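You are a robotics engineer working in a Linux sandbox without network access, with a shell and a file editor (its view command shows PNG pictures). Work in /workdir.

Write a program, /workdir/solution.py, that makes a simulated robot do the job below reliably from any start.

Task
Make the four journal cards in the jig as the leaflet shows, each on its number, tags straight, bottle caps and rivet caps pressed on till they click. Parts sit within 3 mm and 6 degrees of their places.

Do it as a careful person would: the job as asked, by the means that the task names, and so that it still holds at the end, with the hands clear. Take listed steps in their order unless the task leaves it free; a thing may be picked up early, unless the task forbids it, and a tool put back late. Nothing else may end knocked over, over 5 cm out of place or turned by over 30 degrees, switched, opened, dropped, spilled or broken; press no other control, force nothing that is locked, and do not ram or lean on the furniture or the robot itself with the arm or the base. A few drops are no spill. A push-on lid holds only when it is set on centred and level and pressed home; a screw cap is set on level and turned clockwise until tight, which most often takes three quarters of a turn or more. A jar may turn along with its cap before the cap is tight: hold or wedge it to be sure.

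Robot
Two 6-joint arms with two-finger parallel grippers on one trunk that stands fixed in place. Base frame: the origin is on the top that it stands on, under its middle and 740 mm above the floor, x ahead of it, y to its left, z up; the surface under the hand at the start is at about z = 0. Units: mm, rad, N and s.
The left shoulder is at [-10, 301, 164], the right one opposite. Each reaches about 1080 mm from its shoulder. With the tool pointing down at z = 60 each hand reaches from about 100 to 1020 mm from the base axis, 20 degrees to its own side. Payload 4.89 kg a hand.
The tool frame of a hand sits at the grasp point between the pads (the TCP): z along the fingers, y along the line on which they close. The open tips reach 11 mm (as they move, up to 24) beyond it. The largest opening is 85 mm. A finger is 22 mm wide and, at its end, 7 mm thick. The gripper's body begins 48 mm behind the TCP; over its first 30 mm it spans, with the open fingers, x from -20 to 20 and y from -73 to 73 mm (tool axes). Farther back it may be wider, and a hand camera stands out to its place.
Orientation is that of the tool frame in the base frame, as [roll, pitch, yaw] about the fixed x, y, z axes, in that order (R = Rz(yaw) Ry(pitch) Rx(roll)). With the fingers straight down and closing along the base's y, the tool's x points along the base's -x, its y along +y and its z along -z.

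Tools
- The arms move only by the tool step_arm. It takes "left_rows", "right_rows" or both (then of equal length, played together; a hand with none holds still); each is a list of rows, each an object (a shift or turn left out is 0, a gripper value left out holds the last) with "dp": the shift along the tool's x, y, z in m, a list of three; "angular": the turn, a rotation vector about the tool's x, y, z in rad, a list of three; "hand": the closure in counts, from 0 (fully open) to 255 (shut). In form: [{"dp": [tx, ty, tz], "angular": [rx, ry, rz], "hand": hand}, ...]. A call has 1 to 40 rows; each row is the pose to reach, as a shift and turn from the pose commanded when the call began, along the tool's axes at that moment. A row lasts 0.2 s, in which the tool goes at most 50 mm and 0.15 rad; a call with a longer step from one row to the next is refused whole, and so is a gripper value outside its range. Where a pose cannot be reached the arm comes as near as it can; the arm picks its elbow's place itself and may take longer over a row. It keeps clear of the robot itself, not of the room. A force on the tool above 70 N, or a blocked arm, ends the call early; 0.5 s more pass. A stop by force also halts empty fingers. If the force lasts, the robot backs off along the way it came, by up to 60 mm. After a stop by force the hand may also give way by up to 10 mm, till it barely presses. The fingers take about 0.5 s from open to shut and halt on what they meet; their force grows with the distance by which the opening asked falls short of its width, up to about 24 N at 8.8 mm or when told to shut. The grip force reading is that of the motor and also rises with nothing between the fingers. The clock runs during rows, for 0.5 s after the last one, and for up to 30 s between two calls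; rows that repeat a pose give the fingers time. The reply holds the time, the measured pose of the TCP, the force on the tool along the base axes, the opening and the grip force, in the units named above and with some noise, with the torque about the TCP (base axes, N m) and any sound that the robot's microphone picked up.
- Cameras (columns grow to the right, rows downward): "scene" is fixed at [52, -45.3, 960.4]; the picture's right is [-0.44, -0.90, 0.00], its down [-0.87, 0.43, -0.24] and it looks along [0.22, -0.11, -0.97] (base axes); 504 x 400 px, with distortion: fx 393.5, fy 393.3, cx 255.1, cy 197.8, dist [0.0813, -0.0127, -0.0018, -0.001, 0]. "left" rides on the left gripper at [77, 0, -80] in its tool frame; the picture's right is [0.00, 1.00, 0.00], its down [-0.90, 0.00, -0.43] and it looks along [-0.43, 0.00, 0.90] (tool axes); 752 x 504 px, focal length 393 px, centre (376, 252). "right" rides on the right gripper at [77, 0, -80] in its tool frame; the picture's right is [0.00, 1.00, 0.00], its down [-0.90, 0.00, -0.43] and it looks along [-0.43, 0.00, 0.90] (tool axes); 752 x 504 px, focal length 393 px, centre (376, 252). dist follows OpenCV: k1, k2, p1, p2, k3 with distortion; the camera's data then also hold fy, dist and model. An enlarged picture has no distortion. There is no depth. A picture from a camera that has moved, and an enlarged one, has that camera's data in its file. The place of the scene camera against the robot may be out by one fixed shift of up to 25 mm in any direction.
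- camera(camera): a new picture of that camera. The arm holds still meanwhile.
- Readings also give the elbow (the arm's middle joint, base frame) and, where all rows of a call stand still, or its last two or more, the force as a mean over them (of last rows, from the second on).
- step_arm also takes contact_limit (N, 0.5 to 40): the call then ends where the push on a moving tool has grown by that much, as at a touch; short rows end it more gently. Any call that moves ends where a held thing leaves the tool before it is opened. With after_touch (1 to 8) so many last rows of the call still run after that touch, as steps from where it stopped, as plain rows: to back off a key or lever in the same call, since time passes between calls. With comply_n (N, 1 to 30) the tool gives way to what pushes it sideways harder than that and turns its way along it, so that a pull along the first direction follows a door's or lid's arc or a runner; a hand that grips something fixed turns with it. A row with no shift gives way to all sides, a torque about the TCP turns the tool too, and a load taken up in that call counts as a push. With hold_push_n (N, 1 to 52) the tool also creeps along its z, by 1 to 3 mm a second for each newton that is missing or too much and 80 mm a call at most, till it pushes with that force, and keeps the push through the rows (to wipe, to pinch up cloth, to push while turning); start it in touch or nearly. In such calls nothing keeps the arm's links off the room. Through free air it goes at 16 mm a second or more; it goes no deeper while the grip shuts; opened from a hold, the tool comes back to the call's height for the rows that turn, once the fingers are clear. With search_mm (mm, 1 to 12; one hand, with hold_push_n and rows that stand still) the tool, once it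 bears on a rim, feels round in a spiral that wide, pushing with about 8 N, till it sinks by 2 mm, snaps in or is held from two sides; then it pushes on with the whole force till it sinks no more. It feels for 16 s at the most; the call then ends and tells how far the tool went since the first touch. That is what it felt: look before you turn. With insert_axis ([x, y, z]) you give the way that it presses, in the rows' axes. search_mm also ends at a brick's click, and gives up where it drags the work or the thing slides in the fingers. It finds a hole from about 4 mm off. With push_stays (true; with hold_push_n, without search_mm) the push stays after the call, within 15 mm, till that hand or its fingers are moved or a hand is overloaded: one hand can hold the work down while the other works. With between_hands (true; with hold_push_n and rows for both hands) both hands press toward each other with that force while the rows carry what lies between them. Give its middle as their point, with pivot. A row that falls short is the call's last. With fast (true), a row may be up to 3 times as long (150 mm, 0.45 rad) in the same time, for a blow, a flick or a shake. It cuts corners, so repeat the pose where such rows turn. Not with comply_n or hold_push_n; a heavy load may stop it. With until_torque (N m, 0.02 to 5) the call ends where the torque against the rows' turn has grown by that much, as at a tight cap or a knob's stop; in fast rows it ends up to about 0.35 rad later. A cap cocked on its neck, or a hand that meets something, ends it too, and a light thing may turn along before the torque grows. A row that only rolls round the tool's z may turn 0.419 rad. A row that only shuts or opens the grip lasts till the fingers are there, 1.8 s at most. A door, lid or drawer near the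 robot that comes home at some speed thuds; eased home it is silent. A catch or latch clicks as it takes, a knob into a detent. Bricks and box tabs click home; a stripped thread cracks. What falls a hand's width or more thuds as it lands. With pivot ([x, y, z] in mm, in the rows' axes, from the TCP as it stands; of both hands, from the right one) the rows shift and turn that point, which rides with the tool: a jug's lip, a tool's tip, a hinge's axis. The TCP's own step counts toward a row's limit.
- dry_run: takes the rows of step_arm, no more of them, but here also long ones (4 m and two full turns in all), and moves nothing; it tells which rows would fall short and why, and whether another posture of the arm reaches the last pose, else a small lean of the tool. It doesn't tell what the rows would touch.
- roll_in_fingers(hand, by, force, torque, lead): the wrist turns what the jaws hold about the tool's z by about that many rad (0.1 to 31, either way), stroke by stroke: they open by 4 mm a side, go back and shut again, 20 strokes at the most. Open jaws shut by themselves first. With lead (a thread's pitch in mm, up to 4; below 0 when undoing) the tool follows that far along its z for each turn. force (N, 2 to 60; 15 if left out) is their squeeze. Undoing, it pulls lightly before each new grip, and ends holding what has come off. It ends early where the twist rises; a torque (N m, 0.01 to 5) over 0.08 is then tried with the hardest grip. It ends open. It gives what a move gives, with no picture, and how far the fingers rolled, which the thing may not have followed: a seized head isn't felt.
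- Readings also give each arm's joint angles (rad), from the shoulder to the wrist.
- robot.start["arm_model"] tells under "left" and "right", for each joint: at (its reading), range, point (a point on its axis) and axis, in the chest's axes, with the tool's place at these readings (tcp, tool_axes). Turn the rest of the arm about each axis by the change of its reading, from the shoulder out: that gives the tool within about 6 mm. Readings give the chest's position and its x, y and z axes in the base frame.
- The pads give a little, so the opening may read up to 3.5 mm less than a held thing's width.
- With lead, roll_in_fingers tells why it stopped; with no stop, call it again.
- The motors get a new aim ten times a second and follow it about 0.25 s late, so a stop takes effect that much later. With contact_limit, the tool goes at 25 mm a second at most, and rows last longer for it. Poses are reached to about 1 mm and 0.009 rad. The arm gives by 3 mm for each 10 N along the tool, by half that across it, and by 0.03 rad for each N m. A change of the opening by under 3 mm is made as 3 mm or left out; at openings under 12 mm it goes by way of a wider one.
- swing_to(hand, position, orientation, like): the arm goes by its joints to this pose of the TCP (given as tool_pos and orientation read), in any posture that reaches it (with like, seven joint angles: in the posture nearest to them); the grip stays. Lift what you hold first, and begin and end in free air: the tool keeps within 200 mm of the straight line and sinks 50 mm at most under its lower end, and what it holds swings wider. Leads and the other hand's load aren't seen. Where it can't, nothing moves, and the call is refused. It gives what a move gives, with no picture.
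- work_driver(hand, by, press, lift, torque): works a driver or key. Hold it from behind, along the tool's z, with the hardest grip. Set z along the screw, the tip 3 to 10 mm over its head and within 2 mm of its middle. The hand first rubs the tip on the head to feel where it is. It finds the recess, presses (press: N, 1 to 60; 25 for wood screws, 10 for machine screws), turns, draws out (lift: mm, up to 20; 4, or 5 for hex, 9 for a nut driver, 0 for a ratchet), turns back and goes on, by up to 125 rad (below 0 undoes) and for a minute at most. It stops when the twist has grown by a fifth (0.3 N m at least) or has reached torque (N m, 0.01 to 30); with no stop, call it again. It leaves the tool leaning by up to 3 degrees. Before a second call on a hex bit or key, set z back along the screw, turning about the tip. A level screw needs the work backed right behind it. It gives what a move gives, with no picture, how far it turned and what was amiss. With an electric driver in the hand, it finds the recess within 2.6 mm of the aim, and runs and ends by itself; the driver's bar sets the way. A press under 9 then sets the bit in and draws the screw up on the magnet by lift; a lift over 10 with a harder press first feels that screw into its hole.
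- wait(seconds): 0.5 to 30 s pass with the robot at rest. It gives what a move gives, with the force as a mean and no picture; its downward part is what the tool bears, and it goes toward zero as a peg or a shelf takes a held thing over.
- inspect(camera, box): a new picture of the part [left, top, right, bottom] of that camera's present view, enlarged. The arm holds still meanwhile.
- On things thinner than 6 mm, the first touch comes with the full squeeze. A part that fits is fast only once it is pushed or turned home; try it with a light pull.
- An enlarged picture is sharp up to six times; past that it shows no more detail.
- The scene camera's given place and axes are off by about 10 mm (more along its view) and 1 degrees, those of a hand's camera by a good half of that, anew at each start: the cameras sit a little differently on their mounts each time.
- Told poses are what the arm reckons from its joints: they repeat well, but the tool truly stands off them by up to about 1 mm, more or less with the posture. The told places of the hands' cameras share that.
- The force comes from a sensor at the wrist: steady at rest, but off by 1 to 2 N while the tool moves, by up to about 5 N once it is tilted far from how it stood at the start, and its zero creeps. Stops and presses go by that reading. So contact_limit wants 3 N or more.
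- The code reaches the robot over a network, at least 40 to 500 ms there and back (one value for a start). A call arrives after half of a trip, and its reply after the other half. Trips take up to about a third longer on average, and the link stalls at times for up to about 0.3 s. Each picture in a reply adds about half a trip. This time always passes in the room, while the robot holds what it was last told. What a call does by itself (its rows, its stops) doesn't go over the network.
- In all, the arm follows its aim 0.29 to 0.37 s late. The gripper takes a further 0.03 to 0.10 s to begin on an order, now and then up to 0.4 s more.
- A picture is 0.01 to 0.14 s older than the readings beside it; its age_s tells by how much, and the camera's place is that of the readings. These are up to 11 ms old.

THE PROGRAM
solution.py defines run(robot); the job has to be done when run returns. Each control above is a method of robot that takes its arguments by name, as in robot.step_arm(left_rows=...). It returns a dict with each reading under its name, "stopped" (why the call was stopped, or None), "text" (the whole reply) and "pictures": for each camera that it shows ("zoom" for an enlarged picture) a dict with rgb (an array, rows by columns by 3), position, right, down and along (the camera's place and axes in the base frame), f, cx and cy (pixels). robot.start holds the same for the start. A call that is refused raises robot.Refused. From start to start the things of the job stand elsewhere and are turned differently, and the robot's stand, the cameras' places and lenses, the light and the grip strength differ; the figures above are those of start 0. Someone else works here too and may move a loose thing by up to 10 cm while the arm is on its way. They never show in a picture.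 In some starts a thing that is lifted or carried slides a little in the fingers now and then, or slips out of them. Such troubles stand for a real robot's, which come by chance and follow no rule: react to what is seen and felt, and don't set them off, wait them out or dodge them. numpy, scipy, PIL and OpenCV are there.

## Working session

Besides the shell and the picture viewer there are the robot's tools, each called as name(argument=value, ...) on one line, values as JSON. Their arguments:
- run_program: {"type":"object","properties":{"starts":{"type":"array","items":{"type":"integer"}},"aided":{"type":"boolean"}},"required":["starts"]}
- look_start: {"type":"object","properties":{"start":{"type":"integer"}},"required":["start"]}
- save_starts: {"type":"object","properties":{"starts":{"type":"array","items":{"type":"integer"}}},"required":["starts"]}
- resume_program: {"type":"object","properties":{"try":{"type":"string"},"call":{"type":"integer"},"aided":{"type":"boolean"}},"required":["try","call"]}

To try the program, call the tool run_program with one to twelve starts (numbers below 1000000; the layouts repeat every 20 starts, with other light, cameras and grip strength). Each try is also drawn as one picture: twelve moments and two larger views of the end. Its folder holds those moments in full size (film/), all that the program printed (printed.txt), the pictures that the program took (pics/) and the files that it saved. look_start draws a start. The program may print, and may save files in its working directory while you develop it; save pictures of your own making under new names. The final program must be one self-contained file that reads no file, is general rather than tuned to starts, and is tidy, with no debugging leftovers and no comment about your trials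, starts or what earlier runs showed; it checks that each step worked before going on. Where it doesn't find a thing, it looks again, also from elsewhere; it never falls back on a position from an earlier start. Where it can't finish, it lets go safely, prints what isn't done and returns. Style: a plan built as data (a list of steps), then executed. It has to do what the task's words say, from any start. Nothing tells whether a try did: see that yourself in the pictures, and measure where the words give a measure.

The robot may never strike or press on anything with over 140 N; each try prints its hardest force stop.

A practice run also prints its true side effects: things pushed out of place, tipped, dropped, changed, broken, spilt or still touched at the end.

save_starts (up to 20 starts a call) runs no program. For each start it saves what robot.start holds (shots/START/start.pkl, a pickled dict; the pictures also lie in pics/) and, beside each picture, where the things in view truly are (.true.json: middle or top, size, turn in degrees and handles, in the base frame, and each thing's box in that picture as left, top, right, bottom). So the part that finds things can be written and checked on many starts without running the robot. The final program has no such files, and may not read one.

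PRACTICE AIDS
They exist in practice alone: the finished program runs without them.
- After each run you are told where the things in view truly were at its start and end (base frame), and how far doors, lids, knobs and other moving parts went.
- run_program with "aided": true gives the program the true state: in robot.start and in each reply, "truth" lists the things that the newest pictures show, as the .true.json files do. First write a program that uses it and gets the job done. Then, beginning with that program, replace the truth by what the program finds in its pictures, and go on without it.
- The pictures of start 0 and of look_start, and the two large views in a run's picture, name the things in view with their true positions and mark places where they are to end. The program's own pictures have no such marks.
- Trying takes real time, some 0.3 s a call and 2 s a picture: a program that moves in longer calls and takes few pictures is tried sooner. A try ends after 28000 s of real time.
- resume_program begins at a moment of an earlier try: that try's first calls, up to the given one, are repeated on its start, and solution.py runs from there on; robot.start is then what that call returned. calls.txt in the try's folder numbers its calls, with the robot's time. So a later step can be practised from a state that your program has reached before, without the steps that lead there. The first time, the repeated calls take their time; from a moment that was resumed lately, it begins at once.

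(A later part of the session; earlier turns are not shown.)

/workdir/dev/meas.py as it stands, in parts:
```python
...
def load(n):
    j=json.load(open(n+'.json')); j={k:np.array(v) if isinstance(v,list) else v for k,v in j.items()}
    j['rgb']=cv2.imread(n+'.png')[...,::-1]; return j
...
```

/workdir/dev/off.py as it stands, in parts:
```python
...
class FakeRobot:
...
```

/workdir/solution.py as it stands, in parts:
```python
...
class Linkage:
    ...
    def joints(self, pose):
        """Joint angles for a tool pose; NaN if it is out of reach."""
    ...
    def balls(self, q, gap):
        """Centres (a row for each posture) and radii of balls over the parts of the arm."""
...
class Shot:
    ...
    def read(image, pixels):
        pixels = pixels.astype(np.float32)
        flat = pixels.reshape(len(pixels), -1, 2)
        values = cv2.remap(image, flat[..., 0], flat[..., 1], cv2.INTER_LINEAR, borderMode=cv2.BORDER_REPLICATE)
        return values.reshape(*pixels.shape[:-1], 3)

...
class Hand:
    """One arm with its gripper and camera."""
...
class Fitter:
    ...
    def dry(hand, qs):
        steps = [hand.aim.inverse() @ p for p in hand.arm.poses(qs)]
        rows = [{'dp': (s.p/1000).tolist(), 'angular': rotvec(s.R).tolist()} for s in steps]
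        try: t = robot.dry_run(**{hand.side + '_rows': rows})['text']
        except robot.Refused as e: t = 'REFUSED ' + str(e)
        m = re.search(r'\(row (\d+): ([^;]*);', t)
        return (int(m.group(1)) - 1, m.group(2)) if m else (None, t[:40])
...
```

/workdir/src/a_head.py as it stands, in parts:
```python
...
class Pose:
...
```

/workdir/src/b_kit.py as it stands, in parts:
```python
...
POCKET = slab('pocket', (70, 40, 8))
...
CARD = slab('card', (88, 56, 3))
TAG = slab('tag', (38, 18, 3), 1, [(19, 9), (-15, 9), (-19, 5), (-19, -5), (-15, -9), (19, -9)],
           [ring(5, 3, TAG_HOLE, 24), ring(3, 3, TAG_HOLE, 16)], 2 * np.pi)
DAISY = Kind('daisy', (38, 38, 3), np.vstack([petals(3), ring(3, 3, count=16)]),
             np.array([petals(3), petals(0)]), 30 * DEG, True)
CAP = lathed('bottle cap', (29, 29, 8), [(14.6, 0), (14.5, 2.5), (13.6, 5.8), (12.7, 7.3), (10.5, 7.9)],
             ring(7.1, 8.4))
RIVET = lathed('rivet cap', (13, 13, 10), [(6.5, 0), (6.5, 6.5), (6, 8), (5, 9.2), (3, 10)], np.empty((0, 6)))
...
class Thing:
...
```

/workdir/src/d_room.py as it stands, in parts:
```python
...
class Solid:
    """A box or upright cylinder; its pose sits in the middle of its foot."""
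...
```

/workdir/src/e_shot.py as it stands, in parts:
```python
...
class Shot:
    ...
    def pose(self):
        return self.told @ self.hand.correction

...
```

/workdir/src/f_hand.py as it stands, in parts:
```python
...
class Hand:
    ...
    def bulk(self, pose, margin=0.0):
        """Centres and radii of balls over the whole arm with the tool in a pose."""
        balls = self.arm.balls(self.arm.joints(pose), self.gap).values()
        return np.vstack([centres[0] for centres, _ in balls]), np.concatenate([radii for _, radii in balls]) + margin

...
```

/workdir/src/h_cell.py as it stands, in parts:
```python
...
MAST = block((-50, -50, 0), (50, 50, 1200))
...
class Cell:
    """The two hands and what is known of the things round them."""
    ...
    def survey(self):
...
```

View /workdir/runs/019_start1/film.png

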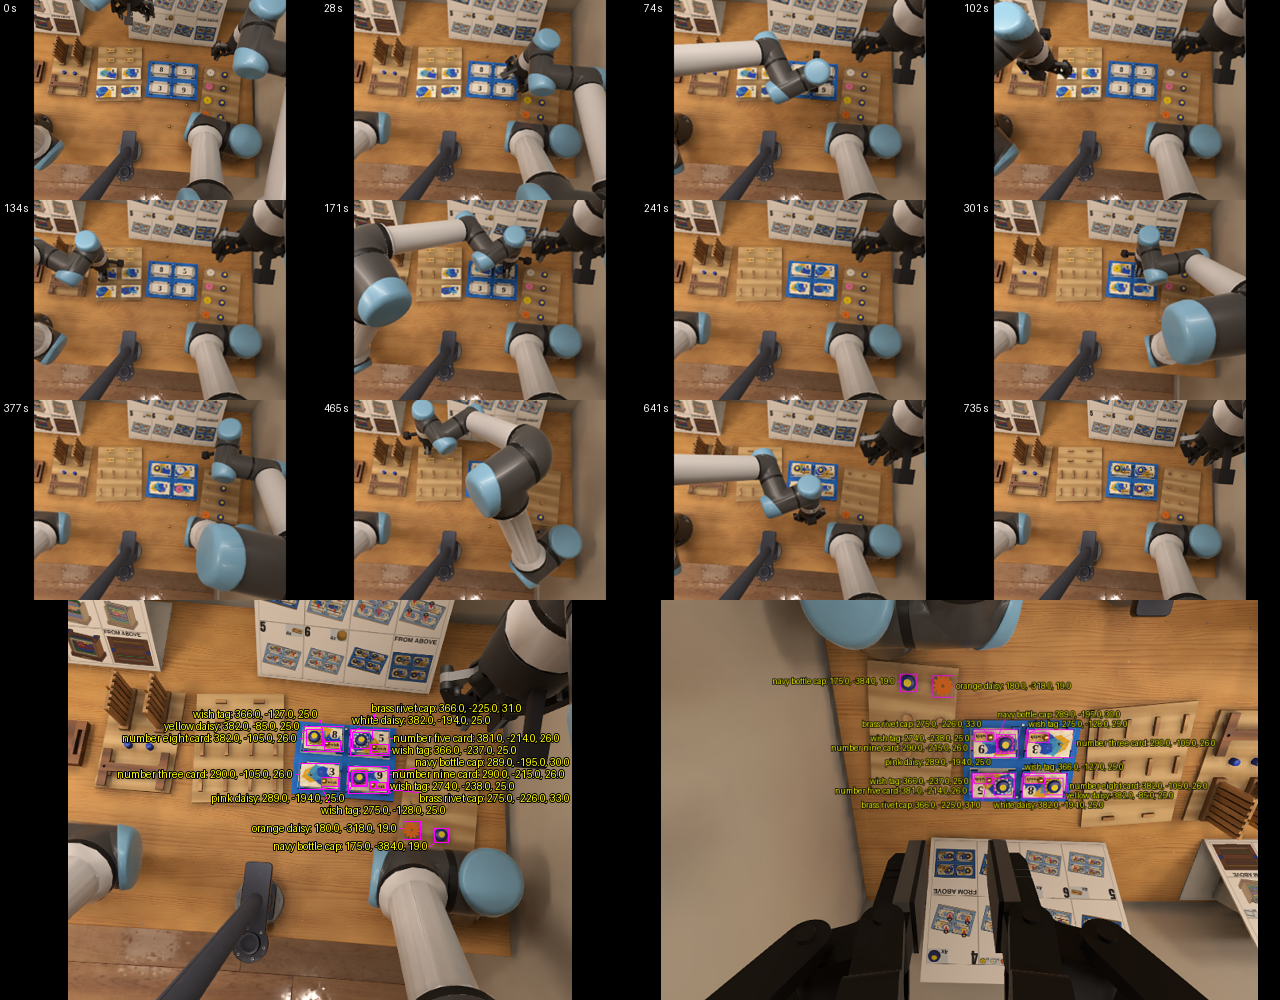

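```bash
cd /workdir && grep -n "dry" -A45 runs/020_start12/solution.py | sed -n 1,80p | tail -60; cat > dev/t_mast.py <<'EOF'
exec(open('/workdir/dev/off.py').read())
import collections
rows=[]
for k in range(12,20):
    R = FakeRobot(k); hands = {s: Hand(R, s) for s in ('left','right')}
    for side, q, q2, reason in pickle.load(open(f'/workdir/runs/020_start{k}/dry.pkl','rb')):
        rows.append((k, hands[side], hands['left' if side=='right' else 'right'], q, q2, reason))
out=[]
for k,h,o,q,q2,reason in rows:
    if not np.isfinite(q).all(): continue
    b = h.arm.balls(q, 85); ob = o.arm.balls(o.arm.joints(o.home), 85)
    m = min(((np.hypot(c[0][:,0], c[0][:,1])-r).min(), n, tuple(c[0][(np.hypot(c[0][:,0], c[0][:,1])-r).argmin()].round())) for n,(c,r) in b.items())
    oth = min(((cdist(c[0], c2[0])-r[:,None]-r2).min(), n, n2, np.unravel_index((cdist(c[0], c2[0])-r[:,None]-r2).argmin(), (len(r),len(r2)))) for n,(c,r) in b.items() for n2,(c2,r2) in ob.items())
    out.append((h.side, None if q2 is None else reason[-9:], m, oth))
for side in ('left','right'):
  for why in ('other arm', "ot's body", None):
    sel=[r for r in out if r[0]==side and r[1]==why]
    print('==',side, why, len(sel))
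    if why is None:
        sel.sort(key=lambda r:r[2][0])
        for r in sel[:8]: print('  mast', round(r[2][0]), r[2][1], np.array(r[2][2]))
        sel.sort(key=lambda r:r[3][0])
        print('  other', [(round(r[3][0]), r[3][1], r[3][2]) for r in sel[:12]])
    elif why=='other arm':
        g=collections.defaultdict(list)
        for r in sel: g[r[3][1],r[3][2],int(r[3][3][1])].append(round(r[3][0]))
        for kk,v in sorted(g.items()): print('  ',kk,len(v),np.percentile(v,[0,10,50,90,100]))
    else:
        sel.sort(key=lambda r:r[2][0])
        for r in sel[::3]: print('  mast', round(r[2][0]), r[2][1], np.array(r[2][2]), 'other', round(r[3][0]), r[3][1:3], int(r[3][3][1]))
EOF
python dev/t_mast.py
```

```text
1559:    def dry(hand, qs):
1560-        steps = [hand.aim.inverse() @ p for p in hand.arm.poses(qs)]
1561-        rows = [{'dp': (s.p/1000).tolist(), 'angular': rotvec(s.R).tolist()} for s in steps]
1562:        try: t = robot.dry_run(**{hand.side + '_rows': rows})['text']
1563-        except robot.Refused as e: t = 'REFUSED ' + str(e)
1564-        m = re.search(r'\(row (\d+): ([^;]*);', t)
1565-        return (int(m.group(1)) - 1, m.group(2)) if m else (None, t[:40])
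1566-    while len(out) < 150:
1567-        hand = cell.hands[int(rng.random() < 0.65)]
1568-        p = np.array([rng.uniform(20, 330), rng.uniform(-560, -50) if hand.side == 'left' else rng.uniform(-700, 300), rng.choice([30, 45, 82, 150, 250])])
1569-        R = rot(np.r_[rng.normal(0, 0.3, 2), 0]) @ pointing(rng.uniform(0, 6.28))
1570-        qa, qb = hand.arm.joints(Pose(p + [200, 60, 0], R)), hand.arm.joints(Pose(p, R))
1571-        if not (np.minimum(qb - hand.arm.limits[:, 0], hand.arm.limits[:, 1] - qb).min() > 0.03 and hand.arm.slack(qa)[0] > 0.05 and np.abs(qa - qb).max() < 1.5): continue
1572-        q0 = hand.arm.joints(hand.aim); pre = q0 + np.linspace(0, 1, 9)[1:, None]*(qa - q0)
1573-        qs = qa + np.linspace(0, 1, 17)[1:, None]*(qb - qa)
1574:        n, why = dry(hand, np.vstack([pre, qs]))
1575-        if n is None: out.append((hand.side, qb, None, why)); continue
1576-        if n < 9: continue
1577-        n -= 8; fine = qs[n-1] + np.linspace(0, 1, 17)[1:, None]*(qs[n] - qs[n-1])
1578:        m, why = dry(hand, np.vstack([pre, qs[:n], fine]))
1579-        if m is None: continue
1580-        al = np.vstack([pre, qs[:n], fine]); out.append((hand.side, al[m-1], al[m], why))
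1581:    pickle.dump(out, open('dry.pkl', 'wb'))
== left other arm 246
   ('body', 'arm', 0) 1 [-7. -7. -7. -7. -7.]
   ('body', 'arm', 1) 3 [-19.  -17.4 -11.    9.   14. ]
   ('body', 'column', 2) 4 [ 5.   5.   7.   9.7 10. ]
   ('body', 'column', 3) 9 [ 1.   4.2 15.  16.6 19. ]
   ('body', 'column', 4) 34 [-7.  0. 10. 20. 22.]
   ('body', 'column', 5) 122 [ 2.  8. 16. 21. 23.]
   ('body', 'column', 7) 2 [17.  17.1 17.5 17.9 18. ]
   ('fingers', 'column', 2) 1 [-1. -1. -1. -1. -1.]
   ('fingers', 'column', 3) 5 [16.  16.  17.  21.8 23. ]
   ('fingers', 'column', 4) 3 [11.  12.6 19.  20.6 21. ]
   ('fingers', 'column', 5) 12 [21.  21.  21.5 22.9 23. ]
   ('fingers', 'column', 7) 5 [19.  19.  19.  21.6 22. ]
   ('wrist', 'arm', 0) 1 [10. 10. 10. 10. 10.]
   ('wrist', 'arm', 3) 1 [-17. -17. -17. -17. -17.]
   ('wrist', 'column', 5) 32 [ 9.   9.1 12.5 18.  21. ]
   ('wrist', 'column', 7) 2 [11.  12.1 16.5 20.9 22. ]
   ('wrist', 'fingers', 1) 2 [5.  5.3 6.5 7.7 8. ]
   ('wrist', 'fingers', 14) 1 [13. 13. 13. 13. 13.]
   ('wrist', 'fingers', 19) 3 [5.  5.8 9.  9.  9. ]
   ('wrist', 'fingers', 20) 2 [-6.  -5.1 -1.5  2.1  3. ]
   ('wrist', 'fingers', 32) 1 [0. 0. 0. 0. 0.]
== left ot's body 82
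  mast -45 wrist [ -1.   0. 348.] other 63 ('body', 'column') 7
  mast -29 wrist [ 11.  13. 283.] other 51 ('body', 'column') 5
  mast -25 wrist [ 20.   8. 251.] other 74 ('body', 'column') 5
  mast -23 wrist [-11.  20. 367.] other 81 ('body', 'column') 5
  mast -13 wrist [ 32.  -9. 235.] other 110 ('body', 'column') 5
  mast -9 wrist [ 36.   8. 218.] other 159 ('body', 'column') 5
  mast -6 arm [ 21.  50. 411.] other 37 ('wrist', 'arm') 0
  mast -3 arm [ 51.  25. 373.] other 42 ('body', 'column') 4
  mast -2 arm [ 54.  22. 367.] other 21 ('body', 'column') 2
  mast 1 arm [ 59.  16. 356.] other 31 ('body', 'column') 2
  mast 3 arm [ 61.  14. 350.] other 38 ('body', 'column') 4
  mast 4 arm [ 63.  12. 346.] other 94 ('body', 'column') 4
  mast 5 arm [ 64.  11. 345.] other 46 ('body', 'column') 3
  mast 6 arm [ 65.  10. 342.] other 79 ('body', 'column') 2
  mast 6 arm [ 65.  13. 349.] other 13 ('body', 'column') 2
  mast 8 arm [ 68.   6. 333.] other 48 ('body', 'column') 1
  mast 11 arm [ 70.   3. 325.] other 84 ('body', 'column') 2
  mast 11 arm [ 71.   3. 324.] other 16 ('body', 'column') 3
  mast 13 arm [ 42.  60. 428.] other 10 ('body', 'column') 2
  mast 14 arm [ 74.  -0. 316.] other 94 ('wrist', 'column') 4
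  mast 15 arm [ 60.  42. 284.] other 118 ('wrist', 'column') 4
  mast 22 arm [ 81.  12. 346.] other 23 ('body', 'column') 1
  mast 26 wrist [ 69.  21. 126.] other 97 ('body', 'column') 5
  mast 31 arm [ 89.  19. 358.] other 12 ('body', 'column') 2
  mast 33 arm [ 41.  84. 458.] other 10 ('body', 'column') 4
  mast 36 arm [ 71.  65. 435.] other 19 ('body', 'column') 1
  mast 44 arm [ 69.  77. 451.] other 28 ('body', 'column') 4
  mast 73 arm [ 95.  93. 467.] other 27 ('body', 'column') 5
== left None 438
  mast -40 wrist [ -4.   5. 486.]
  mast -32 wrist [-10. -10. 484.]
  mast -31 wrist [ 13.   6. 376.]
  mast -18 wrist [ 28.   4. 287.]
  mast -13 wrist [ 33.  -5. 243.]
  mast -11 wrist [ 22.  27. 347.]
  mast -10 wrist [ 28. -23. 510.]
  mast -7 wrist [ 34. -20. 246.]
  other [(-4, 'wrist', 'arm'), (1, 'body', 'column'), (3, 'wrist', 'fingers'), (9, 'body', 'column'), (9, 'wrist', 'fingers'), (11, 'body', 'column'), (12, 'wrist', 'fingers'), (12, 'wrist', 'fingers'), (13, 'wrist', 'fingers'), (13, 'wrist', 'fingers'), (13, 'body', 'column'), (14, 'wrist', 'column')]
== right other arm 42
   ('body', 'column', 4) 1 [-1. -1. -1. -1. -1.]
   ('body', 'column', 5) 28 [ 8.   9.7 16.5 22.  23. ]
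   ('body', 'column', 7) 1 [12. 12. 12. 12. 12.]
   ('fingers', 'column', 5) 2 [20.  20.2 21.  21.8 22. ]
   ('fingers', 'column', 7) 2 [16.  16.1 16.5 16.9 17. ]
   ('wrist', 'column', 5) 5 [11.  11.  12.  14.2 15. ]
   ('wrist', 'fingers', 0) 1 [5. 5. 5. 5. 5.]
   ('wrist', 'fingers', 14) 1 [10. 10. 10. 10. 10.]
   ('wrist', 'fingers', 20) 1 [6. 6. 6. 6. 6.]
== right ot's body 43
  mast -16 wrist [  7.  29. 346.] other 49 ('wrist', 'arm') 1
  mast -8 wrist [ 35. -13. 499.] other 175 ('body', 'arm') 1
  mast 21 body [ 36.   9. 171.] other 132 ('body', 'column') 5
  mast 40 arm [-65. -77. 421.] other 243 ('arm', 'arm') 3
  mast 45 wrist [ 76. -50. 245.] other 99 ('body', 'column') 5
  mast 101 arm [  79. -141.  512.] other 316 ('arm', 'body') 12
  mast 119 arm [  53. -170.  535.] other 348 ('arm', 'body') 12
  mast 129 arm [  48. -182.  542.] other 360 ('arm', 'body') 12
  mast 147 arm [ -64. -197.  531.] other 370 ('arm', 'arm') 5
  mast 162 wrist [ 101. -182.  289.] other 372 ('wrist', 'arm') 0
  mast 184 arm [ -65. -233.  429.] other 379 ('arm', 'arm') 7
  mast 194 arm [ 107. -231.  542.] other 389 ('arm', 'body') 12
  mast 219 arm [ -19. -276.  221.] other 436 ('column', 'column') 5
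  mast 224 column [  23. -287.  164.] other 442 ('column', 'column') 5
  mast 308 arm [ 120. -347.  585.] other 478 ('arm', 'body') 12
== right None 349
  mast -30 wrist [  5. -16. 497.]
  mast -24 wrist [ 21.   8. 500.]
  mast -12 wrist [ 26. -22. 263.]
  mast -10 wrist [ 28. -23. 366.]
  mast -9 wrist [ 36.   8. 467.]
  mast -9 wrist [ 33. -16. 501.]
  mast 0 body [ 19.  13. 188.]
  mast 9 body [ -4. -30. 265.]
  other [(14, 'wrist', 'fingers'), (24, 'body', 'column'), (25, 'body', 'column'), (27, 'wrist', 'column'), (27, 'body', 'column'), (34, 'body', 'column'), (36, 'wrist', 'fingers'), (37, 'wrist', 'fingers'), (37, 'body', 'column'), (38, 'wrist', 'fingers'), (40, 'body', 'arm'), (40, 'body', 'column')]
```

```bash
cd /workdir && cat > dev/t_mast2.py <<'EOF'
exec(open('/workdir/dev/off.py').read())
rows=[]
for k in range(12,20):
    R = FakeRobot(k); hands = {s: Hand(R, s) for s in ('left','right')}
    for side, q, q2, reason in pickle.load(open(f'/workdir/runs/020_start{k}/dry.pkl','rb')):
        if not np.isfinite(q).all(): continue
        h=hands[side]; b=h.arm.balls(q,85)
        C=np.vstack([c[0] for c,r in b.values()]); r=np.concatenate([r for c,r in b.values()]); names=[n for n,(c,rr) in b.items() for _ in rr]
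        selfc=min((cdist(b[o][0][0], b[t][0][0])-b[o][1][:,None]-b[t][1]).min() for o in ('body','fingers') for t in ('column','arm'))
        rows.append((C,r,q2 is not None and 'body' in reason[-9:] and selfc>40 and q[2]<2.7,names,side))
def dist(x,C,r):
    a=np.array([x[0],0,100.]); b=np.array([x[1],0,500.]); t=np.clip((C-a)@(b-a)/((b-a)@(b-a)),0,3)
    d1=np.linalg.norm(C-a-t[:,None]*(b-a),axis=1)-x[2]
    e=np.abs(C-[x[3],0,0])-[x[4],x[5],x[6]]
    d2=np.linalg.norm(np.maximum(e,0),axis=1)+np.minimum(e.max(axis=1),0)
    return np.minimum(d1,d2)-r
def res(x):
    out=[]
    for C,r,fail,_,_ in rows:
        d=dist(x,C,r).min(); out.append(d if fail else min(d,0))
    return np.array(out)
s=optimize.least_squares(res,[0,-100,20,0,40,30,150],loss='soft_l1',f_scale=5,x_scale=10)
print(s.x)
for C,r,fail,names,side in rows:
    d=dist(s.x,C,r); i=d.argmin()
    if fail and abs(d[i])>9 or d[i]<-6: print(side,fail,round(d[i]),names[i],C[i])
print(np.percentile([dist(s.x,C,r).min() for C,r,f,_,_ in rows if f],[0,10,25,50,75,90,100]))
EOF
python dev/t_mast2.py
```

```text
[ 58.69  16.25 -22.77  50.49  -0.19  73.83  37.93]
right True -6 wrist [ 29.07   7.72 237.21]
left True 13 arm [ 20.96  49.61 411.05]
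left True 53 arm [ 69.33  77.24 450.64]
left True 28 arm [ 79.33  39.11 397.  ]
right False -14 wrist [ 20.9    7.53 499.88]
left False -12 wrist [ 49.43 -10.2  234.75]
left True -18 wrist [ 46.58   4.99 207.51]
left False -8 wrist [ 16.49  -8.58 377.95]
left True 28 arm [ 92.06  22.75 366.07]
left False -8 wrist [ 44.18   6.02 369.88]
left False -11 wrist [ 56.24  -3.16 238.68]
right True 11 body [ 65.3   -8.6  141.33]
left True 23 arm [ 88.68  18.5  358.02]
left True 22 arm [ 92.74   8.52 335.12]
left True 22 arm [ 48.31  54.54 420.89]
left False -10 wrist [ 32.44 -13.48 354.57]
left True 57 arm [101.23  56.32 420.37]
left True 49 arm [ 40.83  83.71 457.63]
left True -7 wrist [ 71.4   -9.   103.58]
left True 25 arm [ 41.73  59.55 427.5 ]
left True 37 arm [ 49.94  68.64 439.92]
left True 43 arm [ 64.69  68.82 440.28]
left True 12 arm [ 81.01  12.39 346.09]
left False -18 wrist [ 30.6    2.51 320.85]
left False -14 wrist [ 50.51   2.29 263.63]
left True 37 arm [ 56.53  66.04 436.84]
left True -7 wrist [ 46.25   8.86 348.08]
left False -12 wrist [ 33.1   -4.58 243.05]
left True -10 wrist [ 40.65 -12.47 223.17]
left False -7 wrist [ 38.9  -15.1  243.65]
right True 75 arm [-60.04 -74.54 420.61]
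left True 43 arm [ 70.53  64.57 434.74]
left True 82 arm [ 95.12  92.92 466.53]
left True 16 arm [ 15.74  52.66 414.56]
left True 41 arm [ 65.8   65.82 436.38]
right True 15 wrist [  6.76  28.79 345.85]
left True 52 arm [ 86.98  63.19 431.3 ]
left True 26 arm [  1.91  59.33 420.98]
left True 9 wrist [ 11.68  31.97 479.46]
left False -12 wrist [ 28.11   4.14 286.76]
right True 83 arm [-66.56 -78.66 423.05]
left True 14 arm [ 79.03  19.04 359.92]
[-18.2   -5.38  -2.65   0.28  12.57  41.3   82.65]
```

```bash
cd /workdir && python - <<'EOF'
s=open('dev/t_mast2.py').read()
s=s.replace("        rows.append((C,r,q2 is not None and 'body' in reason[-9:] and selfc>40","        o=hands['left' if side=='right' else 'right']; oc,orr=o.bulk(o.home); oth=(cdist(C,oc)-r[:,None]-orr).min()\n        rows.append((C,r,q2 is not None and 'body' in reason[-9:] and oth>35 and selfc>40")
s=s.replace("s=optimize.least_squares(res,[0,-100,20,0,40,30,150],loss='soft_l1',f_scale=5,x_scale=10)","rng=np.random.default_rng(0)\ns=min((optimize.least_squares(res,np.array([0,-100,25,0,40,30,150])+rng.normal(0,8,7),loss='soft_l1',f_scale=5,x_scale=10,bounds=([-100,-300,0,-50,10,5,50],[60,60,70,50,90,90,260])) for _ in range(8)),key=lambda s:s.cost)")
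open('dev/t_mast2.py','w').write(s)
EOF
python dev/t_mast2.py
```

```text
[-16.36 -56.89  18.25   1.51  42.79  16.1   65.74]
left True 27 arm [ 64.1   36.89 267.05]
right True -7 wrist [ 19.24 -31.51 224.15]
left True 26 arm [ 50.85  51.97 311.91]
left True 26 arm [ 55.97  45.83 295.87]
left False -7 wrist [ 13.32   5.97 376.12]
left True -19 wrist [  6.7  -13.52 305.8 ]
left True 24 arm [ 59.11  16.19 355.33]
left True 25 arm [ 61.29  13.7  349.97]
left True -12 wrist [ 12.55   6.1  324.88]
left True -13 wrist [ 18.27  -4.62 263.48]
left True 26 arm [ 53.57  48.56 303.2 ]
left True 26 arm [ 53.05  49.35 305.25]
left False -13 wrist [ -4.01   4.71 486.5 ]
left True 26 arm [ 46.61  56.74 322.88]
left True 26 arm [ 53.52  48.88 304.02]
left False -11 wrist [ 20.66  -6.57 257.13]
left True 26 arm [ 48.09  55.18 319.47]
left True -13 wrist [ 19.76   7.89 250.64]
left True -24 wrist [ -3.91  14.85 345.06]
left True 20 arm [ 51.85  23.58 369.95]
left True 10 arm [ 30.13  43.28 402.39]
left False -14 wrist [ 12.59 -13.66 292.25]
left True 26 arm [ 55.72  46.26 296.62]
left True 19 arm [ 50.97  24.8  372.52]
left True -10 wrist [ 23.55   9.31 234.86]
left False -18 wrist [ -9.69 -10.38 483.94]
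left True 26 arm [ 47.04  56.48 322.42]
left True 27 arm [ 59.6   41.92 284.28]
left True -13 wrist [ 15.07  20.35 257.37]
left True -10 wrist [ 22.06  -5.19 256.34]
left True 26 arm [ 51.59  51.19 309.77]
left True 26 arm [ 47.1   56.32 321.83]
right True -8 wrist [  6.76  28.79 345.85]
left True 26 arm [ 53.93  48.26 302.25]
left True 24 arm [ 59.07  16.1  355.13]
left True -16 wrist [ 11.41  12.85 282.84]
left True -37 wrist [-32.31 -15.   478.34]
left True 27 arm [ 54.44  48.55 302.55]
left True -26 wrist [-10.97  20.37 366.66]
right True -10 body [-13.87  15.1  288.35]
[-37.41 -14.11  -8.85   2.3   26.13  26.25  27.43]
```

```bash
cd /workdir && cat >> dev/off.py <<'EOF'
KINDS = {k.name: k for k in (CARD, TAG, DAISY, CAP, RIVET, POCKET)}
def loadcell(k, path=None):
    st = pickle.load(open(path or f"/workdir/runs/{'019' if k < 12 else '020'}_start{k}/survey.pkl", 'rb'))
    cell = Cell(FakeRobot(k))
    solids = [Solid(Pose(p, R), size, r) for p, R, size, r in st['solids']]
    cell.tall, cell.low, cell.tiles = solids[:st['ntall']], solids[st['ntall']:], st['tiles']
    if path is None: cell.tall = (list(MAST) if isinstance(MAST, (list, tuple)) else [MAST]) + cell.tall[1:]
    for n, p, R, label in st['things']:
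        t = Thing(KINDS[n], Pose(p, R), label)
        if n == 'pocket': cell.pockets[label] = t
        else: cell.loose.append(t)
    for h in cell.hands:
        h.aligned = True; h.aim = h.pose = h.home; h.angles = h.arm.joints(h.home)
    return cell
EOF
cat > dev/t_l.py <<'EOF'
exec(open('/workdir/dev/off.py').read())
for k in range(20):
    c = loadcell(k)
    print(k, 'wall', round(c.tall[1].pose.p[1]+200), 'back', round(c.tall[3].pose.p[0]-c.tall[3].size[0]/2), 'rivets', [p.pose.p[:2].round().astype(int).tolist() for p in c.loose if p.kind is RIVET], 'daisy', [(p.label[0], *p.pose.p[:2].round().astype(int).tolist()) for p in c.loose if p.kind is DAISY])
for h in c.hands: print(h.side, h.arm.base, h.arm.limits.T, h.arm.joints(h.home))
EOF
python dev/t_l.py
```

```text
0 wall -537 back 679 rivets [[286, -446], [293, -505], [450, -227], [189, -221]] daisy [('o', 249, -338), ('w', 453, -338), ('p', 385, -338), ('y', 317, -338)]
1 wall -535 back 695 rivets [[529, -418], [459, -126], [122, -160], [226, -233]] daisy [('y', 249, -323), ('o', 181, -317), ('w', 384, -334), ('p', 316, -328)]
2 wall -536 back 692 rivets [[164, -341], [431, -503], [591, -400], [471, -248]] daisy [('o', 247, -337), ('w', 451, -337), ('p', 383, -337), ('y', 315, -337)]
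3 wall -536 back 690 rivets [[183, -460], [490, -278], [493, -181], [113, -262]] daisy [('o', 249, -335), ('w', 453, -335), ('p', 385, -335), ('y', 317, -335)]
4 wall -534 back 683 rivets [[172, -490], [273, -435], [527, -442], [455, -120], [463, -223]] daisy [('o', 213, -346), ('w', 416, -360), ('p', 349, -356), ('y', 281, -351)]
5 wall -734 back 690 rivets [[148, -637], [371, -694], [421, -671], [454, -453]] daisy [('o', 257, -569), ('w', 460, -551), ('y', 325, -563), ('p', 392, -557)]
6 wall -535 back 692 rivets [[214, -470], [271, -460], [474, -189], [209, -249]] daisy [('y', 242, -338), ('o', 174, -343), ('w', 377, -329), ('p', 310, -334)]
7 wall -534 back 686 rivets [[278, -456], [445, -522], [529, -424], [166, -195]] daisy [('o', 257, -322), ('w', 461, -330), ('p', 393, -327), ('y', 326, -325)]
8 wall -832 back 679 rivets [[460, -623], [442, -665], [466, -490], [214, -426]] daisy [('y', 235, -652), ('o', 167, -645), ('w', 370, -667), ('p', 303, -660)]
9 wall -734 back 692 rivets [[130, -645], [308, -670], [568, -671], [496, -409]] daisy [('o', 268, -565), ('w', 472, -563), ('p', 403, -564), ('y', 335, -564)]
10 wall -834 back 692 rivets [[143, -737], [425, -769], [636, -728], [496, -531]] daisy [('o', 249, -637), ('w', 454, -637), ('p', 385, -637), ('y', 317, -637)]
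11 wall -832 back 692 rivets [[173, -717], [465, -583], [484, -483], [489, -549]] daisy [('o', 248, -638), ('w', 453, -637), ('p', 384, -637), ('y', 316, -637)]
12 wall -534 back 697 rivets [[400, -293], [540, -468], [591, -431], [174, -198]] daisy [('o', 228, -359), ('w', 431, -349), ('p', 363, -353), ('y', 295, -356)]
13 wall -834 back 683 rivets [[138, -723], [318, -747], [317, -801], [412, -800], [287, -638]] daisy [('y', 277, -631), ('o', 209, -632), ('w', 413, -627), ('p', 345, -629)]
14 wall -832 back 680 rivets [[97, -611], [85, -765], [629, -759], [546, -710]] daisy [('o', 248, -637), ('w', 452, -637), ('p', 384, -637), ('y', 316, -637)]
15 wall -536 back 679 rivets [[156, -473], [225, -402], [535, -454], [229, -210]] daisy [('o', 234, -320), ('w', 438, -328), ('y', 302, -323), ('p', 370, -326)]
16 wall -532 back 694 rivets [[492, -323], [463, -204], [495, -138], [172, -148]] daisy [('y', 280, -352), ('o', 213, -362), ('w', 415, -332), ('p', 348, -342)]
17 wall -534 back 687 rivets [[244, -420], [415, -489], [668, -433], [463, -217], [190, -171]] daisy [('o', 249, -337), ('w', 452, -337), ('p', 384, -336), ('y', 317, -336)]
18 wall -534 back 692 rivets [[284, -454], [453, -506], [521, -413], [457, -251]] daisy [('o', 248, -337), ('w', 452, -337), ('p', 384, -337), ('y', 316, -337)]
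19 wall -534 back 682 rivets [[249, -427], [479, -478], [599, -400], [511, -418], [147, -123]] daisy [('o', 255, -344), ('w', 459, -347), ('p', 391, -346), ('y', 323, -345)]
right [  60.  -419.9  163.8] [[-2.97 -1.66  0.03 -1.15 -2.97 -3.05]
 [ 2.97  1.95  2.86  4.76  2.97  3.05]] [ 0.   -0.58  1.35  0.77  1.57  0.  ]
left [ 60.  420.1 163.8] [[-2.97 -1.66  0.03 -1.15 -2.97 -3.05]
 [ 2.97  1.95  2.86  4.76  2.97  3.05]] [ 0.   -0.58  1.35  0.77  1.57  0.  ]
```

```bash
cd /workdir && cat > dev/t_l.py <<'EOF'
exec(open('/workdir/dev/off.py').read())
for k in range(20):
    T=[]
    for kk in (k, k+20):
      for f in glob.glob(f'/workdir/shots/{kk}/pics/*.true.json'):
        j=json.load(open(f)); j = j if isinstance(j,list) else j.get('things', j)
        for t in j:
            if 'rivet' in t['name']:
                c=[round(x) for x in t.get('centre', t.get('middle'))]
                if c not in T: T.append(c)
    c = loadcell(k)
    F=[p.pose.p.round().astype(int).tolist()[:2] for p in c.loose if p.kind is RIVET]
    print(k, 'true', T, 'unmatched found', [f for f in F if not any(np.hypot(f[0]-t[0],f[1]-t[1])<8 for t in T)], 'missed', [t for t in T if not any(np.hypot(f[0]-t[0],f[1]-t[1])<8 for f in F)])
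EOF
python dev/t_l.py
```

```text
0 true [[285, -440, 14], [290, -507, 5]] unmatched found [[450, -227], [189, -221]] missed []
1 true [[528, -420, 5], [119, -160, 5]] unmatched found [[459, -126], [226, -233]] missed []
2 true [[472, -248, 5], [163, -344, 5]] unmatched found [[431, -503], [591, -400]] missed []
3 true [[493, -183, 5], [490, -282, 5]] unmatched found [[183, -460], [113, -262]] missed []
4 true [[528, -446, 5], [457, -121, 5]] unmatched found [[172, -490], [273, -435], [463, -223]] missed []
5 true [[420, -671, 14], [147, -638, 5], [371, -693, 14], [454, -454, 5]] unmatched found [] missed []
6 true [[206, -250, 5], [473, -190, 5]] unmatched found [[214, -470], [271, -460]] missed []
7 true [[163, -195, 5], [445, -525, 5]] unmatched found [[278, -456], [529, -424]] missed []
8 true [[212, -425, 5], [442, -665, 5], [466, -490, 5]] unmatched found [[460, -623]] missed []
9 true [[567, -673, 5], [308, -670, 14]] unmatched found [[130, -645], [496, -409]] missed []
10 true [[495, -532, 5], [423, -769, 14]] unmatched found [[143, -737], [636, -728]] missed []
11 true [[465, -583, 5], [173, -717, 5]] unmatched found [[484, -483], [489, -549]] missed []
12 true [[593, -434, 5], [173, -199, 5]] unmatched found [[400, -293], [540, -468]] missed []
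13 true [[411, -801, 5], [318, -747, 14]] unmatched found [[138, -723], [317, -801], [287, -638]] missed []
14 true [[631, -759, 5], [97, -611, 5]] unmatched found [[85, -765], [546, -710]] missed []
15 true [[612, -435, 5], [226, -210, 5]] unmatched found [[156, -473], [225, -402], [535, -454]] missed [[612, -435, 5]]
16 true [[169, -149, 5], [492, -325, 5]] unmatched found [[463, -204], [495, -138]] missed []
17 true [[463, -218, 5], [191, -171, 5]] unmatched found [[244, -420], [415, -489], [668, -433]] missed []
18 true [[285, -454, 14], [454, -507, 5]] unmatched found [[521, -413], [457, -251]] missed []
19 true [[147, -124, 5], [478, -476, 14]] unmatched found [[249, -427], [599, -400], [511, -418]] missed []
```

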